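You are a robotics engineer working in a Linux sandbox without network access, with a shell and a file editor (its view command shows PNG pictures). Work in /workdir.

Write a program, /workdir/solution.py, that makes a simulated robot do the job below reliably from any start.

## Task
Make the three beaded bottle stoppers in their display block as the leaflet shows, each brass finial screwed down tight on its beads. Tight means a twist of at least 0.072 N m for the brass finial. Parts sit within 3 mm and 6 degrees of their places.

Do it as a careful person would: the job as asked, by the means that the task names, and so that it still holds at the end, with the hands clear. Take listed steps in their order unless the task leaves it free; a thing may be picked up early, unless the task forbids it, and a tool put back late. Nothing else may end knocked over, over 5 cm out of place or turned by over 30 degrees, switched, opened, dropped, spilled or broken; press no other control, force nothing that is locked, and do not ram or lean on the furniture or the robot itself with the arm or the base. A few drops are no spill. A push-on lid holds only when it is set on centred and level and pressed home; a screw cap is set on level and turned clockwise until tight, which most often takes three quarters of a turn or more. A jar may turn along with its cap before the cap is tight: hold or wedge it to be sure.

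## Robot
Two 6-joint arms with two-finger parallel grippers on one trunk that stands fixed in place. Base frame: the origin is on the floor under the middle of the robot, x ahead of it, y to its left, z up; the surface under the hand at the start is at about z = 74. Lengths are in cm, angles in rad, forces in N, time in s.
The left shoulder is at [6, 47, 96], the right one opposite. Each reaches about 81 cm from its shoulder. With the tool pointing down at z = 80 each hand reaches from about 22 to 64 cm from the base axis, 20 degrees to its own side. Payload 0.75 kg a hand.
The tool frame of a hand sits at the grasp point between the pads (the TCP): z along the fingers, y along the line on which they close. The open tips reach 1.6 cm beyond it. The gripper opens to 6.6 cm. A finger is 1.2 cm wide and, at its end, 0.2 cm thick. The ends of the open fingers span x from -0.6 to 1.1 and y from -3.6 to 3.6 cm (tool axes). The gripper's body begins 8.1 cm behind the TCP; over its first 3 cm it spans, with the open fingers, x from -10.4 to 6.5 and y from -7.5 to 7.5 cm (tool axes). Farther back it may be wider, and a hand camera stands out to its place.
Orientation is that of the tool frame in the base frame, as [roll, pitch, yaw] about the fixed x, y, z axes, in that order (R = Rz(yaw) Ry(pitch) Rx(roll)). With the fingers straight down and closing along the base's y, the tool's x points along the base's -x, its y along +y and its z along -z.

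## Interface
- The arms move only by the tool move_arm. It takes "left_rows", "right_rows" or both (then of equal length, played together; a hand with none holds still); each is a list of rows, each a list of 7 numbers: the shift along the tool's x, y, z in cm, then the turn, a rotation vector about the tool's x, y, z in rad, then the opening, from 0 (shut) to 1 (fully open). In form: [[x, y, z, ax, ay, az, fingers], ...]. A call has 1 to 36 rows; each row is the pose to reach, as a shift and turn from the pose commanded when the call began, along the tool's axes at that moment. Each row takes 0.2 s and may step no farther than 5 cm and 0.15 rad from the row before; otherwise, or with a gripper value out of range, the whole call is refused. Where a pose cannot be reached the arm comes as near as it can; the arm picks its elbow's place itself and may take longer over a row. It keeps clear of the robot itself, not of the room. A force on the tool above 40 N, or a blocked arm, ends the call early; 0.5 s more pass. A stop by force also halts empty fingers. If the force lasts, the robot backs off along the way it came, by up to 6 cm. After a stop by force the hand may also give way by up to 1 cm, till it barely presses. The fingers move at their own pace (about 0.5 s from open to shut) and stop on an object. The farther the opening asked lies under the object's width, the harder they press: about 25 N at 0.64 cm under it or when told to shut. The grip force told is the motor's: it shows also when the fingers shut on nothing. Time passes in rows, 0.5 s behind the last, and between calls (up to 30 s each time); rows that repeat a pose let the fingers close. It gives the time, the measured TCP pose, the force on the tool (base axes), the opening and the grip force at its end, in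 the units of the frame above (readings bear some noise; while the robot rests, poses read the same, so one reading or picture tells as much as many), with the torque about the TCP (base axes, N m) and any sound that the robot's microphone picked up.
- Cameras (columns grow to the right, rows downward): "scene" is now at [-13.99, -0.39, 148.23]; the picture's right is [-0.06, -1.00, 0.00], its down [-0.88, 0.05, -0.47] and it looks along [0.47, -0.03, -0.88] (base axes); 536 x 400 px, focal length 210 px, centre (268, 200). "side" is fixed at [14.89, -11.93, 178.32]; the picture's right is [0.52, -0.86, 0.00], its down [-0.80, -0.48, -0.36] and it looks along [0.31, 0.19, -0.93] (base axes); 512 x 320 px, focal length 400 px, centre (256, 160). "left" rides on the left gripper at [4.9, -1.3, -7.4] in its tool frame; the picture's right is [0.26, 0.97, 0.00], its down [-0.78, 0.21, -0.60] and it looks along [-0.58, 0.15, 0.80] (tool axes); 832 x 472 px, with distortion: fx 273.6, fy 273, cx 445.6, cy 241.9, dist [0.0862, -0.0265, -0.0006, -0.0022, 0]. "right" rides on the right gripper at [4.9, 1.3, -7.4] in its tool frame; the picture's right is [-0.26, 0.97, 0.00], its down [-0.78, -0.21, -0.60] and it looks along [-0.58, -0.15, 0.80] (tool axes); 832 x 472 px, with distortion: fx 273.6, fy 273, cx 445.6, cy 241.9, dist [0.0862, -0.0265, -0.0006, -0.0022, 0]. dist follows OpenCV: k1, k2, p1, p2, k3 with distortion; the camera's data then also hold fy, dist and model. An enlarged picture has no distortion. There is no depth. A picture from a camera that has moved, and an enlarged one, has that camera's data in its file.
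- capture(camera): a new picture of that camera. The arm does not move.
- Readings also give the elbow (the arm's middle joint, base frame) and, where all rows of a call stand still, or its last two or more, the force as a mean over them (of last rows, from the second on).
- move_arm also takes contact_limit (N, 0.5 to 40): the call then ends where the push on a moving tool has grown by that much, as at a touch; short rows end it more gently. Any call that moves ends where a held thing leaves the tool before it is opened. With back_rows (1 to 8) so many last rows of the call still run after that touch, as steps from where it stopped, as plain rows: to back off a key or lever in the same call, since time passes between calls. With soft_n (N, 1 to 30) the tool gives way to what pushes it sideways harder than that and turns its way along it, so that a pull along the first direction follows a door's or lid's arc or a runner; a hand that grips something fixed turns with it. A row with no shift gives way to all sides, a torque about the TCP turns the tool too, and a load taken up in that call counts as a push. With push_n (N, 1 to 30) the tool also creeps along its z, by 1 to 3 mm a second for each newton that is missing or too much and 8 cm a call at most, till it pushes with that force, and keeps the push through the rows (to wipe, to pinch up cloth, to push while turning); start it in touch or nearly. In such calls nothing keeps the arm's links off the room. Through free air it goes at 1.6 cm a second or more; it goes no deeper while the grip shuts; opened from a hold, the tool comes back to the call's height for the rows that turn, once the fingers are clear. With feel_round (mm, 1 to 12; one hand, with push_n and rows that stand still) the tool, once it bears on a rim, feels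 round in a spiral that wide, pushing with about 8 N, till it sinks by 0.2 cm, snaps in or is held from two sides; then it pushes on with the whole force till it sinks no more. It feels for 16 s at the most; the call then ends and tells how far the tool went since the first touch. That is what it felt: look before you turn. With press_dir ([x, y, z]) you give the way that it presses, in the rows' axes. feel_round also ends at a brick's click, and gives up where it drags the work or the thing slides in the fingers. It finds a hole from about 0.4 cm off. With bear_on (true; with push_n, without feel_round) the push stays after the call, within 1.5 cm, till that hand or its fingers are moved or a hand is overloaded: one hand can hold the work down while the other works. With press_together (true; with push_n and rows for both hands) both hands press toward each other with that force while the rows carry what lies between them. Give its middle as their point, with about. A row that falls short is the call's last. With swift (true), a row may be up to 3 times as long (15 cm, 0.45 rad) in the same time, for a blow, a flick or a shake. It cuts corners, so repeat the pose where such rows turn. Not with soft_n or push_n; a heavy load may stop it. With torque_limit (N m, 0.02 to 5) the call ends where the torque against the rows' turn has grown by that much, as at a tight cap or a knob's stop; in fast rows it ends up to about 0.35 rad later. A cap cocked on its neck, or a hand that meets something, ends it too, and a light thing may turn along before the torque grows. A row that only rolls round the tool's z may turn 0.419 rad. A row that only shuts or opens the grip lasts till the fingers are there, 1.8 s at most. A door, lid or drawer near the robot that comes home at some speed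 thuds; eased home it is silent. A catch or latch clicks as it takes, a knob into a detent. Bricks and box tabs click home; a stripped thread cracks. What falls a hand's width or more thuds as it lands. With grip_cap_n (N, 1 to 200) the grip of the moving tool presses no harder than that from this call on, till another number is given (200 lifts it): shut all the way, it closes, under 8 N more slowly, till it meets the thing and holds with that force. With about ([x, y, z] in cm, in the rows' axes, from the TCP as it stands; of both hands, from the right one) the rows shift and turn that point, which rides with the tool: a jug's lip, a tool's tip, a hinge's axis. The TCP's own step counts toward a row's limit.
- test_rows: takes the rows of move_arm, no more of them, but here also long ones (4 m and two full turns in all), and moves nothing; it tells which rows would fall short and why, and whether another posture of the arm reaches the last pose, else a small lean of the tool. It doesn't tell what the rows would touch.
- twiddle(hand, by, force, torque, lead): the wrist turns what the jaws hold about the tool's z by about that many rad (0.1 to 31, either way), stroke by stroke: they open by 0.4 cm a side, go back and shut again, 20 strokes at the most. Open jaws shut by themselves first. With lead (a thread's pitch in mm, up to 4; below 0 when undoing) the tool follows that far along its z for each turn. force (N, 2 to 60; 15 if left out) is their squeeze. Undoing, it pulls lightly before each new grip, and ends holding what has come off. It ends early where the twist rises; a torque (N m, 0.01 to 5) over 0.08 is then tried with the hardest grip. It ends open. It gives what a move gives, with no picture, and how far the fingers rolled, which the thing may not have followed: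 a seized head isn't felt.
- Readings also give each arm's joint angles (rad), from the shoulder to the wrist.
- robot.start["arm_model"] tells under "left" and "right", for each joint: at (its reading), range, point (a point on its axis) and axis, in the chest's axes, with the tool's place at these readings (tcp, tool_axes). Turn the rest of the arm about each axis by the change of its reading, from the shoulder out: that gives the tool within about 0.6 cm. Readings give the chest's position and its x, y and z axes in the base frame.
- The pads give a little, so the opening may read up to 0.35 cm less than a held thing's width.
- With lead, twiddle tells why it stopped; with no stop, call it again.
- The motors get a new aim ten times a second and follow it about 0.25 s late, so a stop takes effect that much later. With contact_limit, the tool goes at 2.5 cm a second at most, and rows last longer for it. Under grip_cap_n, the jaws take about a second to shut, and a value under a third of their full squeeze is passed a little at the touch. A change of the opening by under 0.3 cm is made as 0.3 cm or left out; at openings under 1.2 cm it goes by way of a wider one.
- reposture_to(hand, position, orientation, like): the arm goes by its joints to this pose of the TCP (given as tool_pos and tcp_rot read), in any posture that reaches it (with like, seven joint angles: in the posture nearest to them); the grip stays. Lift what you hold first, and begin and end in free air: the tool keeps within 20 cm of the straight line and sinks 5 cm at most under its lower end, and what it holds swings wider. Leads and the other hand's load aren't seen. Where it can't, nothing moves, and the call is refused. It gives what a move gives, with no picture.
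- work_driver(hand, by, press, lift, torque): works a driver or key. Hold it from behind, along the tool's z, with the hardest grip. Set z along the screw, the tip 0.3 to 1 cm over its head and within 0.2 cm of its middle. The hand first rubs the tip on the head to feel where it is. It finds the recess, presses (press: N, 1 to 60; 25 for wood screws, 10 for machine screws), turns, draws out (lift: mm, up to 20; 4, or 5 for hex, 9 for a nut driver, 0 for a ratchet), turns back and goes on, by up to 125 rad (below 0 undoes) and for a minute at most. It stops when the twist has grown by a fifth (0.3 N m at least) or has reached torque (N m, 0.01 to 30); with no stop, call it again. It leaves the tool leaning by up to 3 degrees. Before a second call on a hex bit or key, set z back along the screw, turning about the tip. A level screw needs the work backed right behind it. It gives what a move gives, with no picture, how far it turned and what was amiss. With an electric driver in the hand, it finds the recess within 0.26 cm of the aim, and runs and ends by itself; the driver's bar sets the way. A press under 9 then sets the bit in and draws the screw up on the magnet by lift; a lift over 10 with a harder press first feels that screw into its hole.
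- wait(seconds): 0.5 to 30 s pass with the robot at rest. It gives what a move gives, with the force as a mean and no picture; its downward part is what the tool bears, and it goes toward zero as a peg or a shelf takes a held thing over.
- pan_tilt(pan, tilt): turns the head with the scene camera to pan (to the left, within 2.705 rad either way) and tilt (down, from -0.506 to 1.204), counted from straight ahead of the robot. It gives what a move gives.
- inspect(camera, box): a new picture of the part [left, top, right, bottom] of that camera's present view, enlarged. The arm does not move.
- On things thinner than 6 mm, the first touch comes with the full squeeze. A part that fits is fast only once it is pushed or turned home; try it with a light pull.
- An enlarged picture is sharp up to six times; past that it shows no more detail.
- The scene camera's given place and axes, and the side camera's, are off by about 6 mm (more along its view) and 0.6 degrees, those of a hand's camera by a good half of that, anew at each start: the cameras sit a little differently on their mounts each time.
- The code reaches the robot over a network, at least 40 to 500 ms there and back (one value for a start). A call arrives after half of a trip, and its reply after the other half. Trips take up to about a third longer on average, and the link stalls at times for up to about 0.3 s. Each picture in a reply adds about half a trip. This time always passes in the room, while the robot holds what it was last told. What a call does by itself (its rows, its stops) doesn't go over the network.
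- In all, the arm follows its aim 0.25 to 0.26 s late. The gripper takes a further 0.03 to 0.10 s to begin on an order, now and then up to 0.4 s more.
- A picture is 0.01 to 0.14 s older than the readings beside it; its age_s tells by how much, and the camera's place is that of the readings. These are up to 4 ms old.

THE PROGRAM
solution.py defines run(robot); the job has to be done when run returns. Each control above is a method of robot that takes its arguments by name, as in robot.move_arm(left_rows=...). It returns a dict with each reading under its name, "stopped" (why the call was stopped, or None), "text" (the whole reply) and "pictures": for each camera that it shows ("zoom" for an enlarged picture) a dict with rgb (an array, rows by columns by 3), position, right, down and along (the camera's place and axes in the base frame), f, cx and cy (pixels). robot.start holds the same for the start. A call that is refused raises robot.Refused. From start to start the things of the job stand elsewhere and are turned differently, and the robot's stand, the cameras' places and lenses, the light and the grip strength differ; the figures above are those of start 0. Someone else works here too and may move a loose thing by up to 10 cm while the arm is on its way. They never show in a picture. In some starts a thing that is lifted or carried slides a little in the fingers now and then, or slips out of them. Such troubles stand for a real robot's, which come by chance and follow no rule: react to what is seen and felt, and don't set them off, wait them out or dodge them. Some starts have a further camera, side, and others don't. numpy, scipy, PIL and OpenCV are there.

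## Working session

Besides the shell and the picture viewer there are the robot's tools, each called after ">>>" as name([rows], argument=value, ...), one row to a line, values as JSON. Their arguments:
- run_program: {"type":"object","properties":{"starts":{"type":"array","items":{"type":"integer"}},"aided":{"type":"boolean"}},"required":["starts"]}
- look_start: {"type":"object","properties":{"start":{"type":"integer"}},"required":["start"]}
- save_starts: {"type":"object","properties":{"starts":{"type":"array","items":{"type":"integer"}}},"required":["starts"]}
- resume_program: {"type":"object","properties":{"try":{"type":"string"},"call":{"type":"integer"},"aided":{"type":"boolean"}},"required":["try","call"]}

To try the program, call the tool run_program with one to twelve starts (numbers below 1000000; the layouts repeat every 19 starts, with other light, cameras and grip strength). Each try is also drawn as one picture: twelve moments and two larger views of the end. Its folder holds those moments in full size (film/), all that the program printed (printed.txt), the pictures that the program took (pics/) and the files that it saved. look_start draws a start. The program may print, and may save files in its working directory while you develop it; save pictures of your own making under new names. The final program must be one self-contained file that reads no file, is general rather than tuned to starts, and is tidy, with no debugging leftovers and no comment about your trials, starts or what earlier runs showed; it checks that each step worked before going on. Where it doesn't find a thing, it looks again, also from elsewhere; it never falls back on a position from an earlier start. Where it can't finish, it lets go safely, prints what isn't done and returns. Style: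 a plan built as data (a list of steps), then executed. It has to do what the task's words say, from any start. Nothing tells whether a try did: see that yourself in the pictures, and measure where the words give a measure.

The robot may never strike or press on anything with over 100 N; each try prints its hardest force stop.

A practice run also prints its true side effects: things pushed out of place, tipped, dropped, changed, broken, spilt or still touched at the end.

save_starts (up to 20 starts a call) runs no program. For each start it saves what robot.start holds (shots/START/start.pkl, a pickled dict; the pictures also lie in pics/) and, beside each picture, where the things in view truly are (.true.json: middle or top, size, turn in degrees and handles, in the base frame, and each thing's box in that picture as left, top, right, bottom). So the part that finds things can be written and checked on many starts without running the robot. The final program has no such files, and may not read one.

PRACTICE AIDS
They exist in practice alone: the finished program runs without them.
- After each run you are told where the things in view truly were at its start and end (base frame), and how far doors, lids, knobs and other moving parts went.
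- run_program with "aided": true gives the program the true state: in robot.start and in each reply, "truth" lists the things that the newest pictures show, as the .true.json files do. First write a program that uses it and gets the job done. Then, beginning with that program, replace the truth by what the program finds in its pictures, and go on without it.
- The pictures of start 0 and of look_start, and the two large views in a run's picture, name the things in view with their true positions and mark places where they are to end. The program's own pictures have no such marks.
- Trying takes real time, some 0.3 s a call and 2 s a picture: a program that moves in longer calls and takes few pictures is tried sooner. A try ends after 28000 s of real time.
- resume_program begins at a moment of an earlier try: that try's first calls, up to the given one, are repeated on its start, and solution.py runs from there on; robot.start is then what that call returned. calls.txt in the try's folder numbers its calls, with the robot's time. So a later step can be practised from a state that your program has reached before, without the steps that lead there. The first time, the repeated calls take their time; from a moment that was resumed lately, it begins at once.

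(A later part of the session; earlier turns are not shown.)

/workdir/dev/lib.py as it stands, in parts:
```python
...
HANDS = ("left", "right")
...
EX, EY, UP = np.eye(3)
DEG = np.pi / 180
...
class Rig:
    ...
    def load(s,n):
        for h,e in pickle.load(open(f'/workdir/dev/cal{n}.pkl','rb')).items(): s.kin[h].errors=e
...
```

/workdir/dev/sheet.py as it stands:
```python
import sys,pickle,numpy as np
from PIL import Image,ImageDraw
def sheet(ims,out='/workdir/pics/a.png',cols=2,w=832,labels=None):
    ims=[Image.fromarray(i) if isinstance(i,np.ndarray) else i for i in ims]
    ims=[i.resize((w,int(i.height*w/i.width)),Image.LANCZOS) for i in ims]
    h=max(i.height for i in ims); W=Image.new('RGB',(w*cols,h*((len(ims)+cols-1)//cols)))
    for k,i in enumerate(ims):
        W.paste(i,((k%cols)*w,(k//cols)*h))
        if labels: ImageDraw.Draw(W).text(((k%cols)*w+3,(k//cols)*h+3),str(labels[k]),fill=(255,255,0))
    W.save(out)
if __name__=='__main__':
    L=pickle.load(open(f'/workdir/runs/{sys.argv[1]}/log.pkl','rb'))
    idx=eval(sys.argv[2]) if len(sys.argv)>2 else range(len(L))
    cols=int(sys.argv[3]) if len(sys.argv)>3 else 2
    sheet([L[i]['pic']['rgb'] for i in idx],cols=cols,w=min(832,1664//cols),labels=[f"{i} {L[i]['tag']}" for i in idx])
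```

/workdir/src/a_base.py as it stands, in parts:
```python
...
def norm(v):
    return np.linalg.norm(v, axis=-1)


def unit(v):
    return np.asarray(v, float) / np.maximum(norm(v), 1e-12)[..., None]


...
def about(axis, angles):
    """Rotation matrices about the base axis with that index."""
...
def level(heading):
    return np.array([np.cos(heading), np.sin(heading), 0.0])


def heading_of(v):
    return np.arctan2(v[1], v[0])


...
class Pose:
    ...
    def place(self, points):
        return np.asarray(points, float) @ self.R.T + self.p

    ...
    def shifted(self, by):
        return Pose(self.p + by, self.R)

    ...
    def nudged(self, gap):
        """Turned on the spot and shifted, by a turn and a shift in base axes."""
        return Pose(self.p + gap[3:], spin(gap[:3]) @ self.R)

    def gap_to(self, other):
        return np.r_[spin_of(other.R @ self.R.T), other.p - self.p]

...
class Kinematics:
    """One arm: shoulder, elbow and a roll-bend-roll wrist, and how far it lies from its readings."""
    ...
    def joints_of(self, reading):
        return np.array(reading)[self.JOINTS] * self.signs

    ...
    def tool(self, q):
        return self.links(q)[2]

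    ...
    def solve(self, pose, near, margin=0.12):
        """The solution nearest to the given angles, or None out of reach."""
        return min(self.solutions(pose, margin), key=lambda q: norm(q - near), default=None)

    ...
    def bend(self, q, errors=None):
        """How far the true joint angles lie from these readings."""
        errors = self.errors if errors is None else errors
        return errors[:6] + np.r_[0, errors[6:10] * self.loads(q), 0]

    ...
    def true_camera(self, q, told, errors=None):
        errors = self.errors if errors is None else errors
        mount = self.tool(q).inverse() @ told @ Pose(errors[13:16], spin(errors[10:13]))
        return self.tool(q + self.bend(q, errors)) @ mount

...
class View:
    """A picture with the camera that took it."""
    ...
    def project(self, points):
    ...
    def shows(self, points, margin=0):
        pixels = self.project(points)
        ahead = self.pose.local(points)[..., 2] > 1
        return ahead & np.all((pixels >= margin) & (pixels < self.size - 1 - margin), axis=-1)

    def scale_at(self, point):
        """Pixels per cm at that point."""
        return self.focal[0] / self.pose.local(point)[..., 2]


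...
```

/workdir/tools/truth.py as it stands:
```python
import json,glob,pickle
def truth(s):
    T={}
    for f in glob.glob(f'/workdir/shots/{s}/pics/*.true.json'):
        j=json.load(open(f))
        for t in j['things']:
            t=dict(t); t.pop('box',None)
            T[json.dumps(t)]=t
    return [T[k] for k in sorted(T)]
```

View /workdir/pics/a.png

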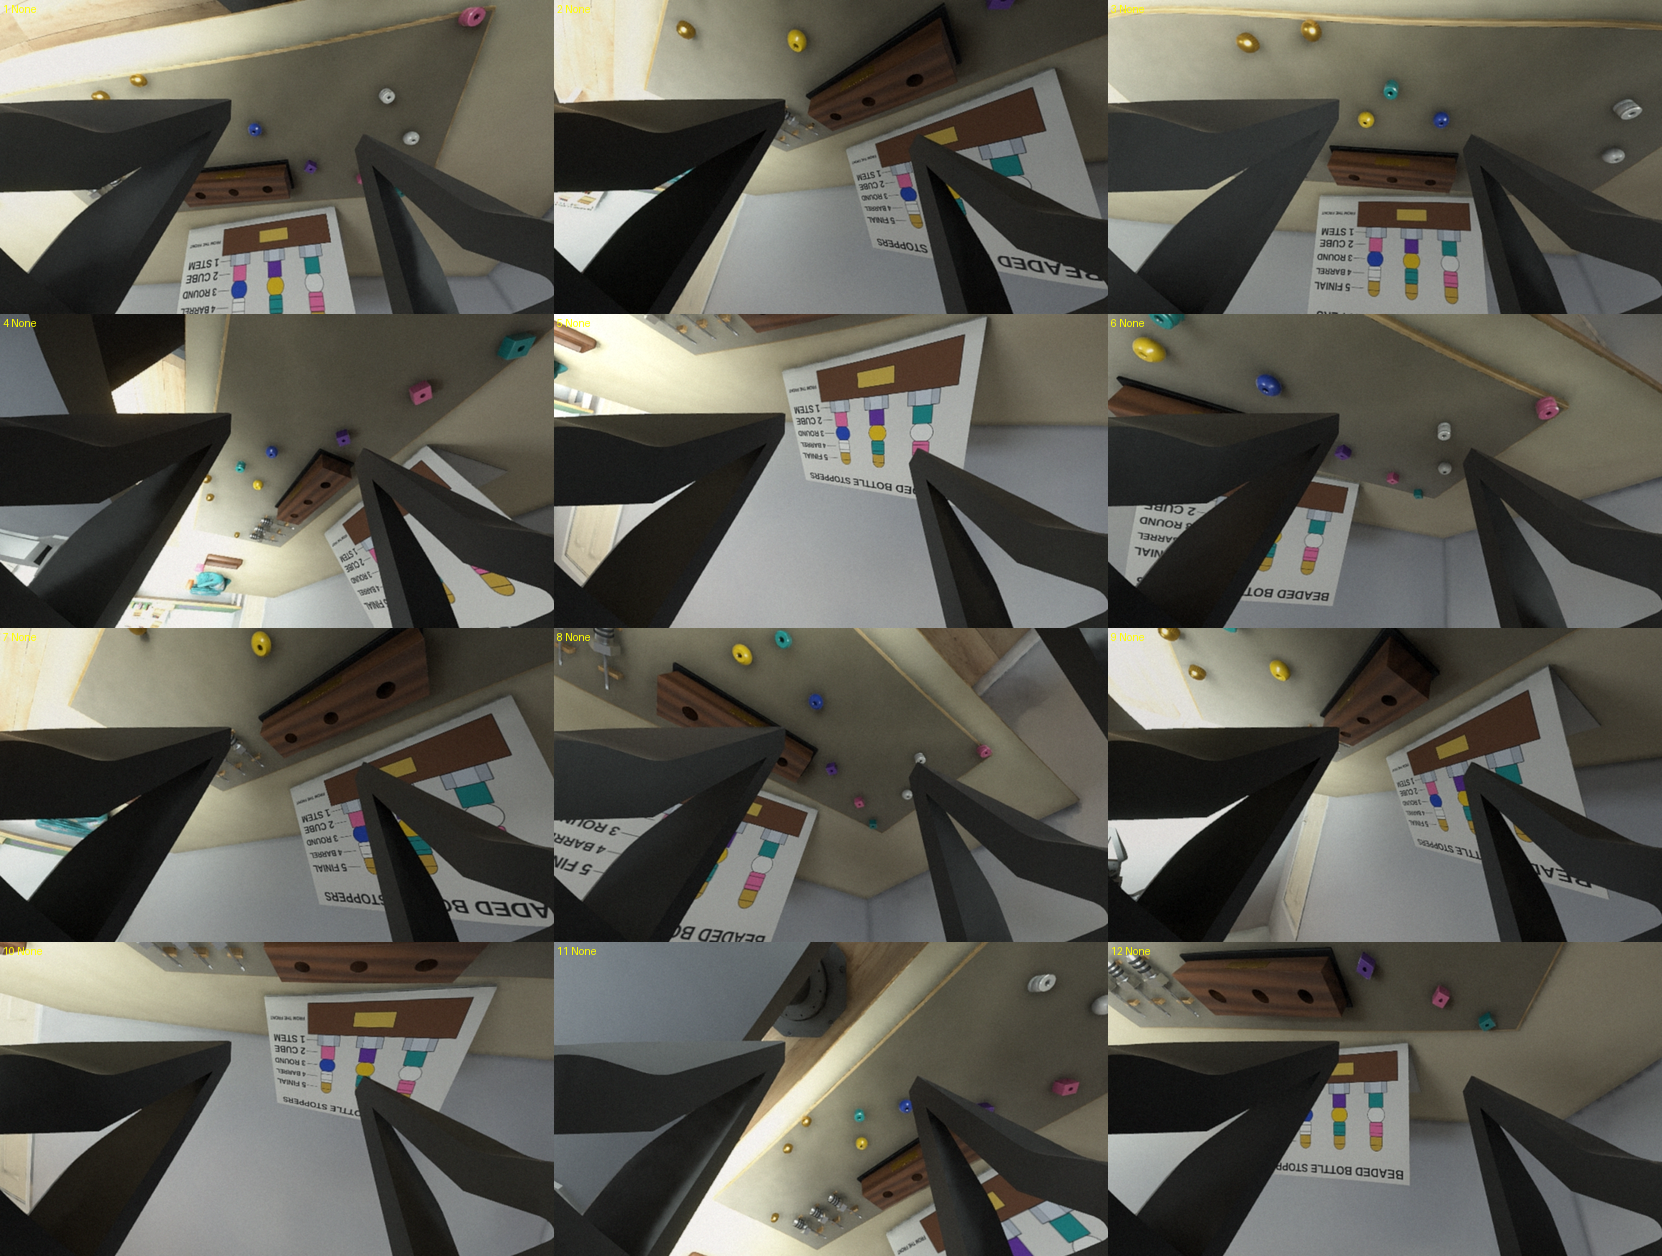

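```bash
cd /workdir/src; cat > c_shapes.py <<'E'


# -------------------------------------------------------------------- shapes

def lathe(profile, sides=32):
    """Corners of a body turned about z from a list of (radius, height)."""
    return np.array([radius * level(turn) + height * UP
                     for radius, height in profile for turn in np.arange(sides) * 2 * np.pi / sides])


def arc(radius, middle, first, last, steps):
    """Profile of a ball between two latitudes."""
    return [(radius * np.cos(a), middle + radius * np.sin(a)) for a in np.linspace(first, last, steps)]


def corners_of(*spans):
    return np.array(list(itertools.product(*spans)), float)


def circle(radius, centre, facing=None):
    """Edge samples of a circle on a face, or round a wall when no facing is given."""
    return np.array([[centre + radius * out, np.cross(UP, out) * radius * np.pi / 16] + 2 * [
        out if facing is None else facing] for out in lathe([(1, 0)])])


class Body:
    """A convex body: the planes of its faces, and edge samples as (point, run, normal, other normal)."""

    def __init__(self, corners, pitch=0.16):
        hull, edges = ConvexHull(corners), []
        for face, neighbours in enumerate(hull.neighbors):
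            for k, other in enumerate(neighbours):
                normals = hull.equations[[face, other], :3]
                if other > face and normals[0] @ normals[1] < 0.9999:
                    start, end = corners[np.delete(hull.simplices[face], k)]
                    count = int(np.ceil(norm(end - start) / pitch))
                    run = (end - start) / count
                    edges += [[start + run * (n + 0.5), run, *normals] for n in range(count)]
        self.corners, self.edges = corners, np.array(edges)
        self.planes = np.unique(hull.equations.round(4), axis=0)
        self.middle = corners.mean(0)
        self.radius = norm(corners - self.middle).max()

    def hides(self, eye, points, swell):
        """Which of the points lie behind the body, once that is grown by the swell."""
        rays = points - eye
        near = norm(np.cross(unit(rays), self.middle - eye)) < self.radius + swell
        rates = rays[near] @ self.planes[:, :3].T
        times = (swell - self.planes @ np.r_[eye, 1]) / np.where(rates == 0, 1e-9, rates)
        near[near] = np.where(rates < 0, times, 0).max(1, initial=0) < np.where(rates < 0, 1, times).min(1, initial=1)
        return near


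class Shape:
    """A thing made of convex bodies, with the lines that show on it."""

    def __init__(self, name, bodies, lines=(), width=0.0, hold=0.0, depth=0.95, reversible=True):
        self.name, self.bodies, self.reversible = name, bodies, reversible
        self.width, self.hold, self.depth = width, hold, depth
        self.edges = np.concatenate([body.edges for body in bodies] + list(lines))
        fold = np.sum(self.edges[:, 2] * self.edges[:, 3], axis=1)
        self.sharp = (fold < np.cos(32 * DEG)) | (fold > 0.99999)
        self.corners = np.concatenate([body.corners for body in bodies])
        self.bottom, self.top = self.corners[:, 2].min(), self.corners[:, 2].max()
        self.radius = norm(self.corners).max()

    def standing(self, place, axes, ground):
        """The pose in which it rests on the ground with those axes."""
        return Pose(np.r_[place[:2], ground - (self.corners @ axes[2]).min()], axes)


def bore(*radii):
    return [circle(radius, 0.9 * end * UP, end * UP) for radius in radii for end in (-1, 1)]


CUBE = Shape("cube", [Body(corners_of((-0.94, 0.94), (-0.94, 0.94), (-0.89, 0.89)))], bore(0.26), width=1.9)
ROUND = Shape("round", [Body(lathe(arc(1.15, 0, -0.899, 0.899, 9)))], bore(0.26), width=2.3)
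BARREL = Shape("barrel", [Body(lathe([(0.8, -0.9), (0.9, -0.8), (0.9, 0.8), (0.8, 0.9)]))],
               bore(0.26) + [circle(0.87, height * UP) for height in (-0.45, 0.45)], width=1.8)
FINIAL = Shape("finial", [Body(lathe([(0.8, -0.85), (0.8, 0.1)])), Body(lathe(arc(0.75, 0.1, 0, 1.45, 7)))],
               width=1.6, depth=1.08, reversible=False)
ROD_BODY = Body(lathe([(0.2, -0.7), (0.2, 5.35)], 16))
STEM = Shape("stem", [Body(lathe([(1.5, -2.1), (1.5, -0.7)], 6)), ROD_BODY,
                      Body(lathe([(0.55, -5.35), (0.8, -4.95), (0.9, -2.1)]))]
             + [Body(lathe([(1.0, z - 0.12), (1.0, z + 0.12)])) for z in (-2.95, -3.65, -4.35)],
             width=3.0, hold=-1.4, depth=0.7, reversible=False)
HOLES = [7.0 * EY, 0.0 * EY, -7.0 * EY]
BLOCK = Shape("block", [Body(corners_of((-3.15, 3.15), (-11, 11), (-3.6, 0)), 0.4),
                        Body(corners_of((-4, 4), (-11.6, 11.6), (-4.2, -3.6)), 0.4)],
              [circle(1.05, hole, UP) for hole in HOLES])
BOARD = Shape("board", [Body(corners_of((-16, 16), (-40, 40), (-1.2, 0)), 1.0)])
FINGERS = [Shape("finger", [Body(np.r_[corners_of((-0.3, 0.7), (0, 0.2 * side), (1.6,)),
                                       corners_of((-3.1, 1.9), (0, 2.0 * side), (-5.0,))], 9),
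                            Body(corners_of((-3.1, 2.7), (0, 2.0 * side), (-8.0, -3.6)), 9)]) for side in (-1, 1)]


def fingers_of(tool, opening):
    return [(finger, tool @ Pose(EY * side * opening / 2)) for finger, side in zip(FINGERS, (-1, 1))]


def hidden(points, view, things, swell):
    """Which of the points any of the things hides in that view."""
    behind = np.zeros(len(points), bool)
    for shape, pose in things:
        eye, local = pose.local(view.pose.p), pose.local(points)
        for body in shape.bodies:
            behind |= body.hides(eye, local, swell)
    return behind


def outline(things, view, screens=(), count=120):
    """Evenly spread samples of the things' edges that show: points, pixels and normals in the picture."""
    edges = []
    for shape, pose in things:
        ahead = np.einsum("nsj,nj->ns", shape.edges[:, 2:], unit(pose.local(view.pose.p) - shape.edges[:, 0]))
        rim = ahead.prod(1) < 0
        edge = shape.edges[rim | (shape.sharp & (ahead.min(1) > 0.1))]
        edges.append(np.stack([pose.place(edge[:, 0]), edge[:, 1] @ pose.R.T], 1))
    points, runs = np.concatenate(edges).transpose(1, 0, 2)
    runs = view.project(points + runs / 2) - view.project(points - runs / 2)
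    lengths = np.cumsum(norm(runs) * view.shows(points, 3))
    picks = np.searchsorted(lengths, (np.arange(count) + 0.5) / count * lengths[-1])
    picks = picks[view.shows(points[picks], 3)]
    picks = picks[~hidden(points[picks], view, things, -0.02)]
    picks = picks[~hidden(points[picks], view, view.screens + list(screens), 0.08)]
    return points[picks], view.project(points[picks]), unit(runs[picks, ::-1] * [1, -1])
E
cat > d_fit.py <<'E'


# ------------------------------------------------------------- model fitting

BEARINGS = 8


def spread(turn, shift, axes=np.eye(3)):
    """How far a pose may be off: turns about and shifts along those axes, one column for each."""
    return np.kron(np.eye(2), axes) * np.r_[np.ones(3) * turn, np.ones(3) * shift]


def moved(pivot, step):
    """The motion that turns about the pivot and shifts it."""
    return Pose(pivot).nudged(step) @ Pose(-pivot)


def flow(view, points, pivot, modes):
    """How the points' pixels move with each mode."""
    motion = np.cross(modes[:3].T[:, None], points - pivot) + modes[3:].T[:, None]
    return (view.project(points + 0.01 * motion) - view.project(points)) * 100


class Patch:
    """The edges in a part of a picture, at a scale where the given length spans about a pixel."""

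    def __init__(self, view, centre, radius, grain):
        self.view, scale = view, view.scale_at(centre)
        self.zoom = min(1.5, 1 / (grain * scale))
        self.corner = np.clip(view.project(centre) - 1.5 * radius * scale, 0, view.size - 8).astype(int)
        end = np.clip(view.project(centre) + 1.5 * radius * scale, self.corner + 8, view.size).astype(int)
        image = np.sqrt(view.rgb[self.corner[1]:end[1], self.corner[0]:end[0]] + np.float32(10))
        image = cv2.resize(image, None, fx=self.zoom, fy=self.zoom,
                           interpolation=cv2.INTER_AREA if self.zoom < 1 else cv2.INTER_CUBIC)
        image = cv2.GaussianBlur(image, (0, 0), 0.6 * max(1, self.zoom))
        self.slopes = np.concatenate([cv2.Scharr(image, -1, *way, scale=1 / 32) for way in ((1, 0), (0, 1))], axis=2)
        self.faint = 0.05 + 1.5 * np.percentile(norm(self.slopes), 25)
        self.maps = {}

    def local(self, pixels):
        return (pixels - self.corner + 0.5) * self.zoom - 0.5

    def crests(self, pixels, normals, reach):
        """Along each normal: offsets, and the strength of the edges that cross it there."""
        offsets = np.arange(-reach - 1, reach + 1.1, 0.5)
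        spots = (self.local(pixels)[:, None] + offsets[:, None] * normals[:, None]).astype(np.float32)
        slopes = np.stack([cv2.remap(np.ascontiguousarray(half), spots, None, cv2.INTER_LINEAR)
                           for half in np.split(self.slopes, 2, axis=2)], -1)
        across = norm(np.einsum("nscj,nj->nsc", slopes, normals))
        along = norm(np.einsum("nscj,nj->nsc", slopes, normals[:, ::-1] * [1, -1]))
        before, here, after = across[:, :-2], across[:, 1:-1], across[:, 2:]
        crest = (here > before) & (here >= after)
        fine = np.where(crest, (after - before) / np.maximum(4 * here - 2 * before - 2 * after, 1e-6), 0)
        strength = np.maximum(here - along[:, 1:-1], 0) ** 2 * crest
        return offsets[1:-1] + 0.5 * fine, strength / (strength + self.faint ** 2)

    def nearness(self, reach):
        """For each bearing of a normal: how near each pixel lies to a strong edge of that bearing."""
        if reach not in self.maps:
            rows, columns = np.indices(self.slopes.shape[:2], np.float32)
            maps = []
            for bearing in np.arange(BEARINGS) * np.pi / BEARINGS:
                c, s = np.float32([np.cos(bearing), np.sin(bearing)])
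                across = norm(c * self.slopes[..., :3] + s * self.slopes[..., 3:])
                along = norm(s * self.slopes[..., :3] - c * self.slopes[..., 3:])
                beside = [cv2.remap(across, columns + way * c, rows + way * s, cv2.INTER_LINEAR) for way in (-1, 1)]
                strength = np.maximum(across - 1.5 * along, 0) ** 2 * (across >= np.maximum(*beside))
                strength /= strength + np.float32(2 * self.faint) ** 2
                grown = cv2.dilate(strength, cv2.getStructuringElement(cv2.MORPH_ELLIPSE, (2 * reach + 1,) * 2))
                maps.append(cv2.GaussianBlur(grown, (0, 0), 0.7 * reach))
            self.maps[reach] = np.array(maps)
        return self.maps[reach]


@dataclass
class Fit:
    motion: Pose
    score: float


def search(things, pivot, modes, patches, screens):
    """A random search over the modes for the place where the things' outlines meet most edges."""
    random, count = np.random.default_rng(0), modes.shape[1]
    state, root = np.zeros(count), 1.2 * np.eye(count)
    for reach, tries in ((2, 1200), (2, 400), (1, 400), (1, 300)):
        motion, steps = moved(pivot, modes @ state), random.normal(size=(tries, count)) @ root
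        steps[0] = 0
        scores, total = np.zeros(tries), 1
        for patch in patches:
            points, pixels, normals = outline([(shape, motion @ pose) for shape, pose in things], patch.view, screens, 60)
            flows = flow(patch.view, points, motion.place(pivot), modes) * patch.zoom
            maps = patch.nearness(reach)
            spots = np.rint(patch.local(pixels) + np.tensordot(steps, flows, 1)).astype(int)
            spots = np.clip(spots, 0, np.array(maps.shape[:0:-1]) - 1)
            bearings = np.rint(heading_of(normals.T) / np.pi * BEARINGS).astype(int) % BEARINGS
            scores += maps[bearings, spots[..., 1], spots[..., 0]].sum(1)
            total += len(points)
        best = np.argsort(0.004 * norm(state + steps) ** 2 - scores / total)[:16]
        scatter = steps[best] - steps[best[0]]
        state, root = state + steps[best[0]], np.linalg.cholesky(scatter.T @ scatter / 24 + 1e-3 * np.eye(count)).T
    return state


def polish(things, pivot, modes, patches, screens, state, reaches):
    """Least squares on the edges next to the outlines. Gives the state and the share of outline that is met."""
    for reach in reaches:
        motion = moved(pivot, modes @ state)
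        normal, pull, met, total = np.eye(len(state)), -state, 0.0, 10.0
        for patch in patches:
            points, pixels, normals = outline([(shape, motion @ pose) for shape, pose in things], patch.view, screens)
            if len(points):
                offsets, strength = patch.crests(pixels, normals, np.ceil(2 * reach))
                weights = strength * np.exp(-0.5 * (offsets / reach) ** 2)
                rows, best = np.arange(len(points)), weights.argmax(1)
                weight, miss = weights[rows, best], offsets[rows, best]
                rates = np.einsum("mnj,nj->nm", flow(patch.view, points, motion.place(pivot), modes), normals) * patch.zoom
                normal += rates.T * weight @ rates / reach ** 2
                pull += rates.T * weight @ miss / reach ** 2
                met, total = met + weight.sum(), total + len(points)
        state = state + np.linalg.solve(normal, pull)
    return state, met / total


class Looker:
    """Fits models to the pictures of one place."""

    def __init__(self, views, centre, radius, screens=(), grains=(0.1, 0.04)):
        self.views = [view for view in views if view.pose.local(centre)[2] > 3]
        self.screens = screens
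        self.coarse, self.fine = ([Patch(view, centre, radius, grain) for view in self.views] for grain in grains)

    def fit(self, things, pivot, modes, seek=True):
        modes = modes[:, norm(modes.T) > 0]
        state = np.zeros(modes.shape[1])
        if seek:
            state = search(things, pivot, modes, self.coarse, self.screens)
        state, _ = polish(things, pivot, modes, self.coarse, self.screens, state, (1.5, 1.0))
        state, score = polish(things, pivot, modes, self.fine, self.screens, state, (2.0, 1.4, 1.0, 1.0))
        return Fit(moved(pivot, modes @ state), score)
E
cat > dv.py <<'E'
# dev helpers
import pickle,time,sys,glob,os
sys.path.insert(0,'/workdir/dev'); sys.path.insert(0,'/workdir/tools')
from sheet import sheet
from truth import truth
np.set_printoptions(precision=2,suppress=True,linewidth=200)
def tpose(t):
    h=(t['yaw']+90)*DEG
    R=about(2,h)@about(1,t['tilt']*DEG)@about(2,np.pi/2)
    return Pose(np.array(t['centre'],float),R)
def shape_of(name):
    for s in (CUBE,ROUND,BARREL,FINIAL,STEM,BLOCK,BOARD):
        if s.name in name: return s
def draw(view,things,screens=(),img=None,col=(255,0,0),count=400,r=1):
    img=view.rgb.copy() if img is None else img
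    P,U,N=outline(things,view,screens,count)
    for u in U: cv2.circle(img,(int(round(u[0]*16)),int(round(u[1]*16))),int(r*16),col,-1,cv2.LINE_AA,4)
    return img
def old_views(run,s):
    st=pickle.load(open(f'/workdir/shots/{s}/start.pkl','rb'))
    K={h:Kinematics(st['arm_model'][h],np.array(st['chest position'])) for h in HANDS}
    old=pickle.load(open(f'/workdir/dev/cal{s}.pkl','rb'))
    for h in HANDS: K[h].errors=old[h]*np.r_[K[h].signs,np.ones(10)]
    V=[]
    for l in pickle.load(open(f'/workdir/runs/{run}/log.pkl','rb')):
        h=l['cam']
        if h not in HANDS: V.append(None); continue
        v=View(l['pic'],h); r=l['read']; v.tag=l.get('tag'); v.read=r
        T=Pose(np.array(r[h+'_tool_pos']),Rotation.from_euler('xyz',r[h+'_tcp_rot']).as_matrix())
        v.joints=K[h].solve(T,K[h].joints_of(r[h+'_joint angles']),-.1)
        v.pose=K[h].true_camera(v.joints,v.told); v.tool=K[h].tool(v.joints+K[h].bend(v.joints))
        v.screens=fingers_of(v.tool,r[h+'_opening']); V.append(v)
    return V,K
E
cat > t1.py <<'E'
for f in ('a_base','b_calib','c_shapes','d_fit','dv'): exec(open(f'/workdir/src/{f}.py').read())
V,K=old_views('006_start3',3)
T=truth(3); ims=[]
for i,name in [(0,'stem'),(1,'stem'),(2,'stem'),(3,'finial'),(4,'block'),(5,'round'),(6,'barrel'),(7,'cube')]:
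    v=V[i]; c=[t for t in T if name in t['name']]
    t=min(c,key=lambda t:norm(v.project(np.array(t['centre']))-v.size/2))
    P=tpose(t).shifted([-.25,.12,-.12]); S=shape_of(name)
    if S is BLOCK: P=Pose(P.p+2.1*UP)
    t0=time.time(); L=Looker([v],P.p,S.radius+1); t1=time.time()
    f=L.fit([(S,P)],P.p,spread(.04 if S in(STEM,BLOCK) else .08,.3)); Q=f.motion@P
    print(t['name'],f.score,P.gap_to(Q),t1-t0,time.time()-t1,L.fine[0].faint)
    ims.append(draw(v,[(S,Q)]))
sheet(ims)
E
python3 t1.py
```

```text
stopper stem 0.44907079649644543 [ 0.04 -0.02  0.    0.29  0.04 -0.29] 0.0676581859588623 0.16115307807922363 0.1305636
stopper stem 0.4880219507985873 [-0.01  0.01  0.02  0.19  0.06 -0.17] 0.05196070671081543 0.10273933410644531 0.12316941
stopper stem 0.5216770357613364 [ 0.03 -0.02 -0.    0.31  0.01 -0.22] 0.023399829864501953 0.09916114807128906 0.13966148
brass finial 0.5912166491792796 [ 0.04  0.07  0.02  0.25 -0.05  0.03] 0.022327899932861328 0.05593466758728027 0.107329525Traceback (most recent call last):
  File "/workdir/src/t1.py", line 6, in <module>
    t=min(c,key=lambda t:norm(v.project(np.array(t['centre']))-v.size/2))
ValueError: min() iterable argument is empty
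```

View /workdir/pics/a.png

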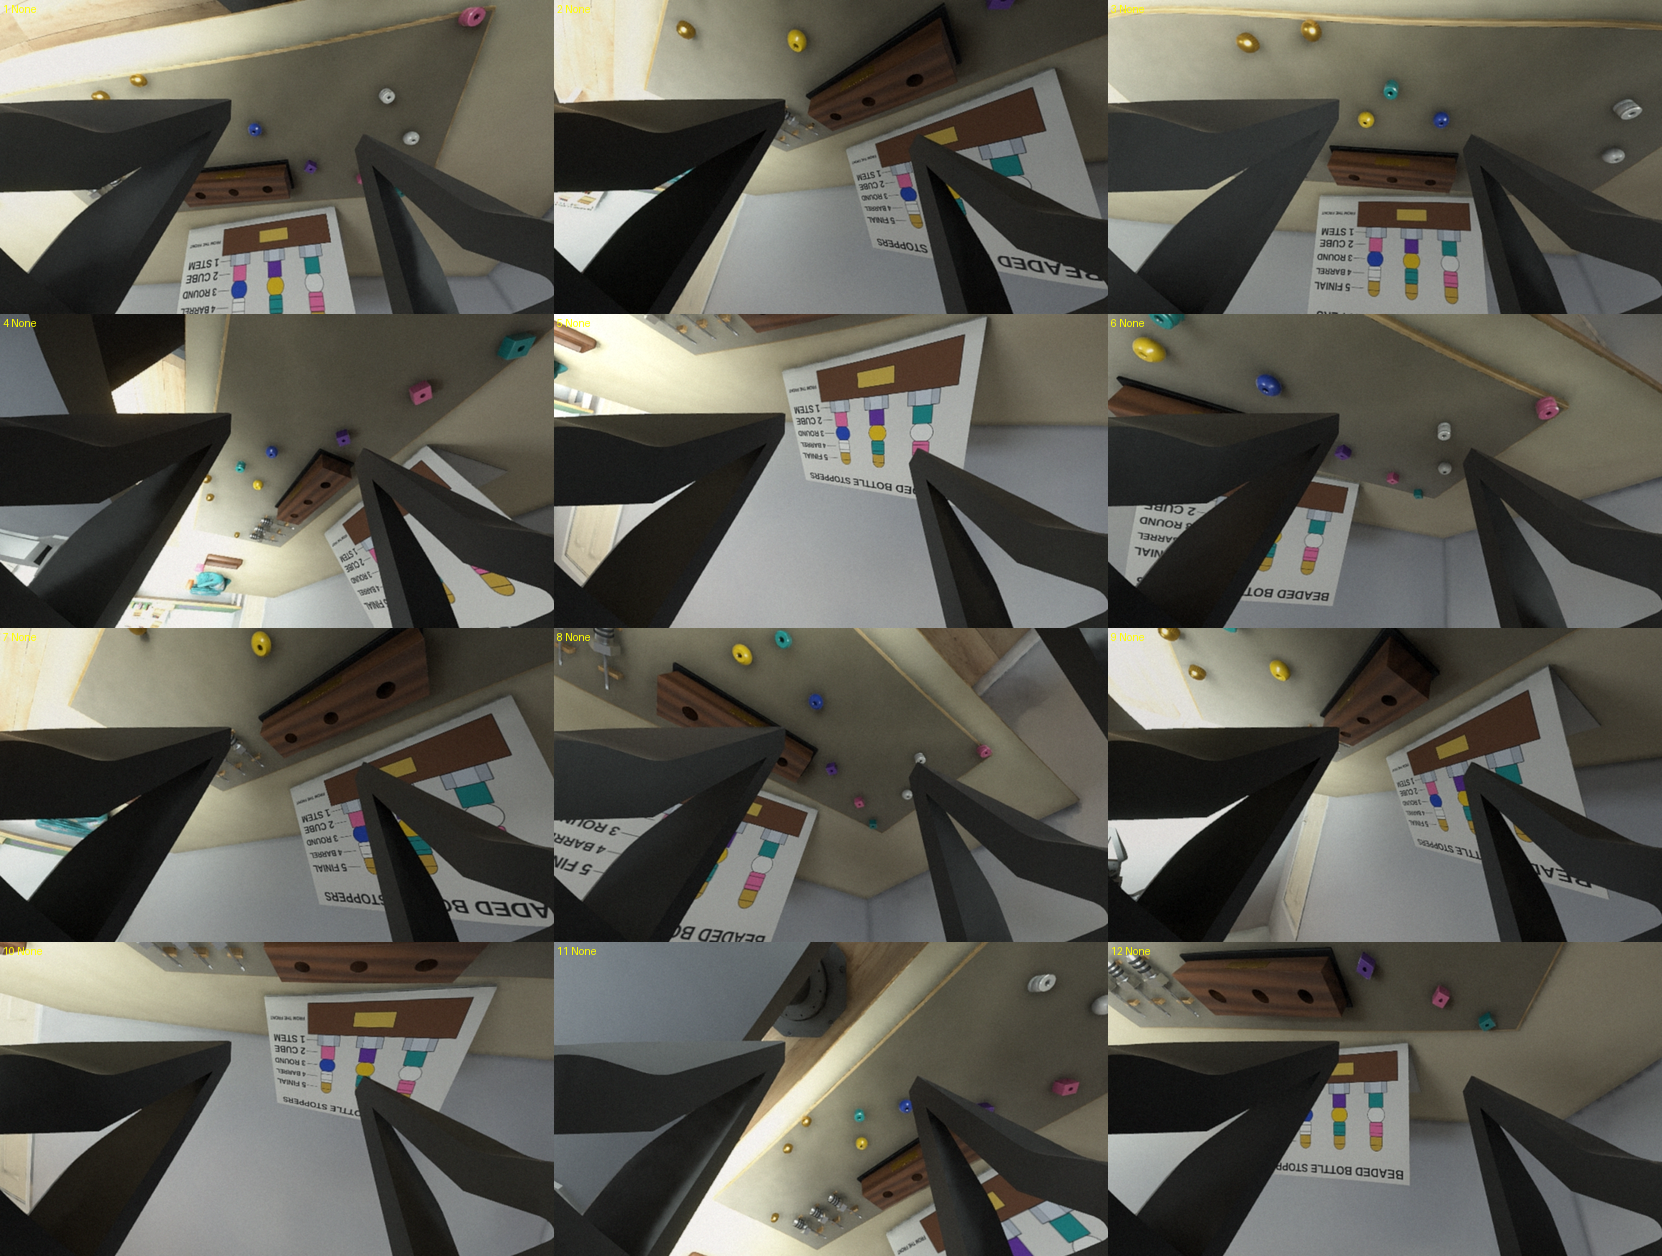

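```bash
cd /workdir/src; cat >> dv.py <<'E'
_truth=truth
def truth(s):
    T=_truth(s%19)
    if not any('block' in t['name'] for t in T):
        st=[t for t in T if 'stem' in t['name']]
        T.append(dict(name='display block',centre=[st[0]['centre'][0]-.1,max(t['centre'][1] for t in st)+19,77.3],yaw=-90,tilt=0))
    return T
E
rm ../pics/a.png; python3 t1.py
```

```text
stopper stem 0.44907079649644543 [ 0.04 -0.02  0.    0.29  0.04 -0.29] 0.0343017578125 0.09547281265258789 0.1305636
stopper stem 0.4880219507985873 [-0.01  0.01  0.02  0.19  0.06 -0.17] 0.027866601943969727 0.06941771507263184 0.12316941
stopper stem 0.5216770357613364 [ 0.03 -0.02 -0.    0.31  0.01 -0.22] 0.02019214630126953 0.0680241584777832 0.13966148
brass finial 0.5912166491792796 [ 0.04  0.07  0.02  0.25 -0.05  0.03] 0.017260074615478516 0.03277087211608887 0.107329525
display block 0.7044851498147674 [ 0.   -0.01  0.01  0.05  0.06 -0.07] 0.024089813232421875 0.058622121810913086 0.13243952
white round bead 0.737215437347134 [-0.    0.01 -0.02  0.1   0.11 -0.22] 0.015894412994384766 0.03634309768676758 0.10867472
teal barrel bead 0.7406209818872133 [ 0.02  0.01  0.03  0.27 -0.31 -0.58] 0.017425060272216797 0.03518867492675781 0.10659178
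teal cube bead 0.7968118642574312 [-0.    0.01  0.01  0.3  -0.16 -0.58] 0.016734600067138672 0.03447103500366211 0.12313725
```

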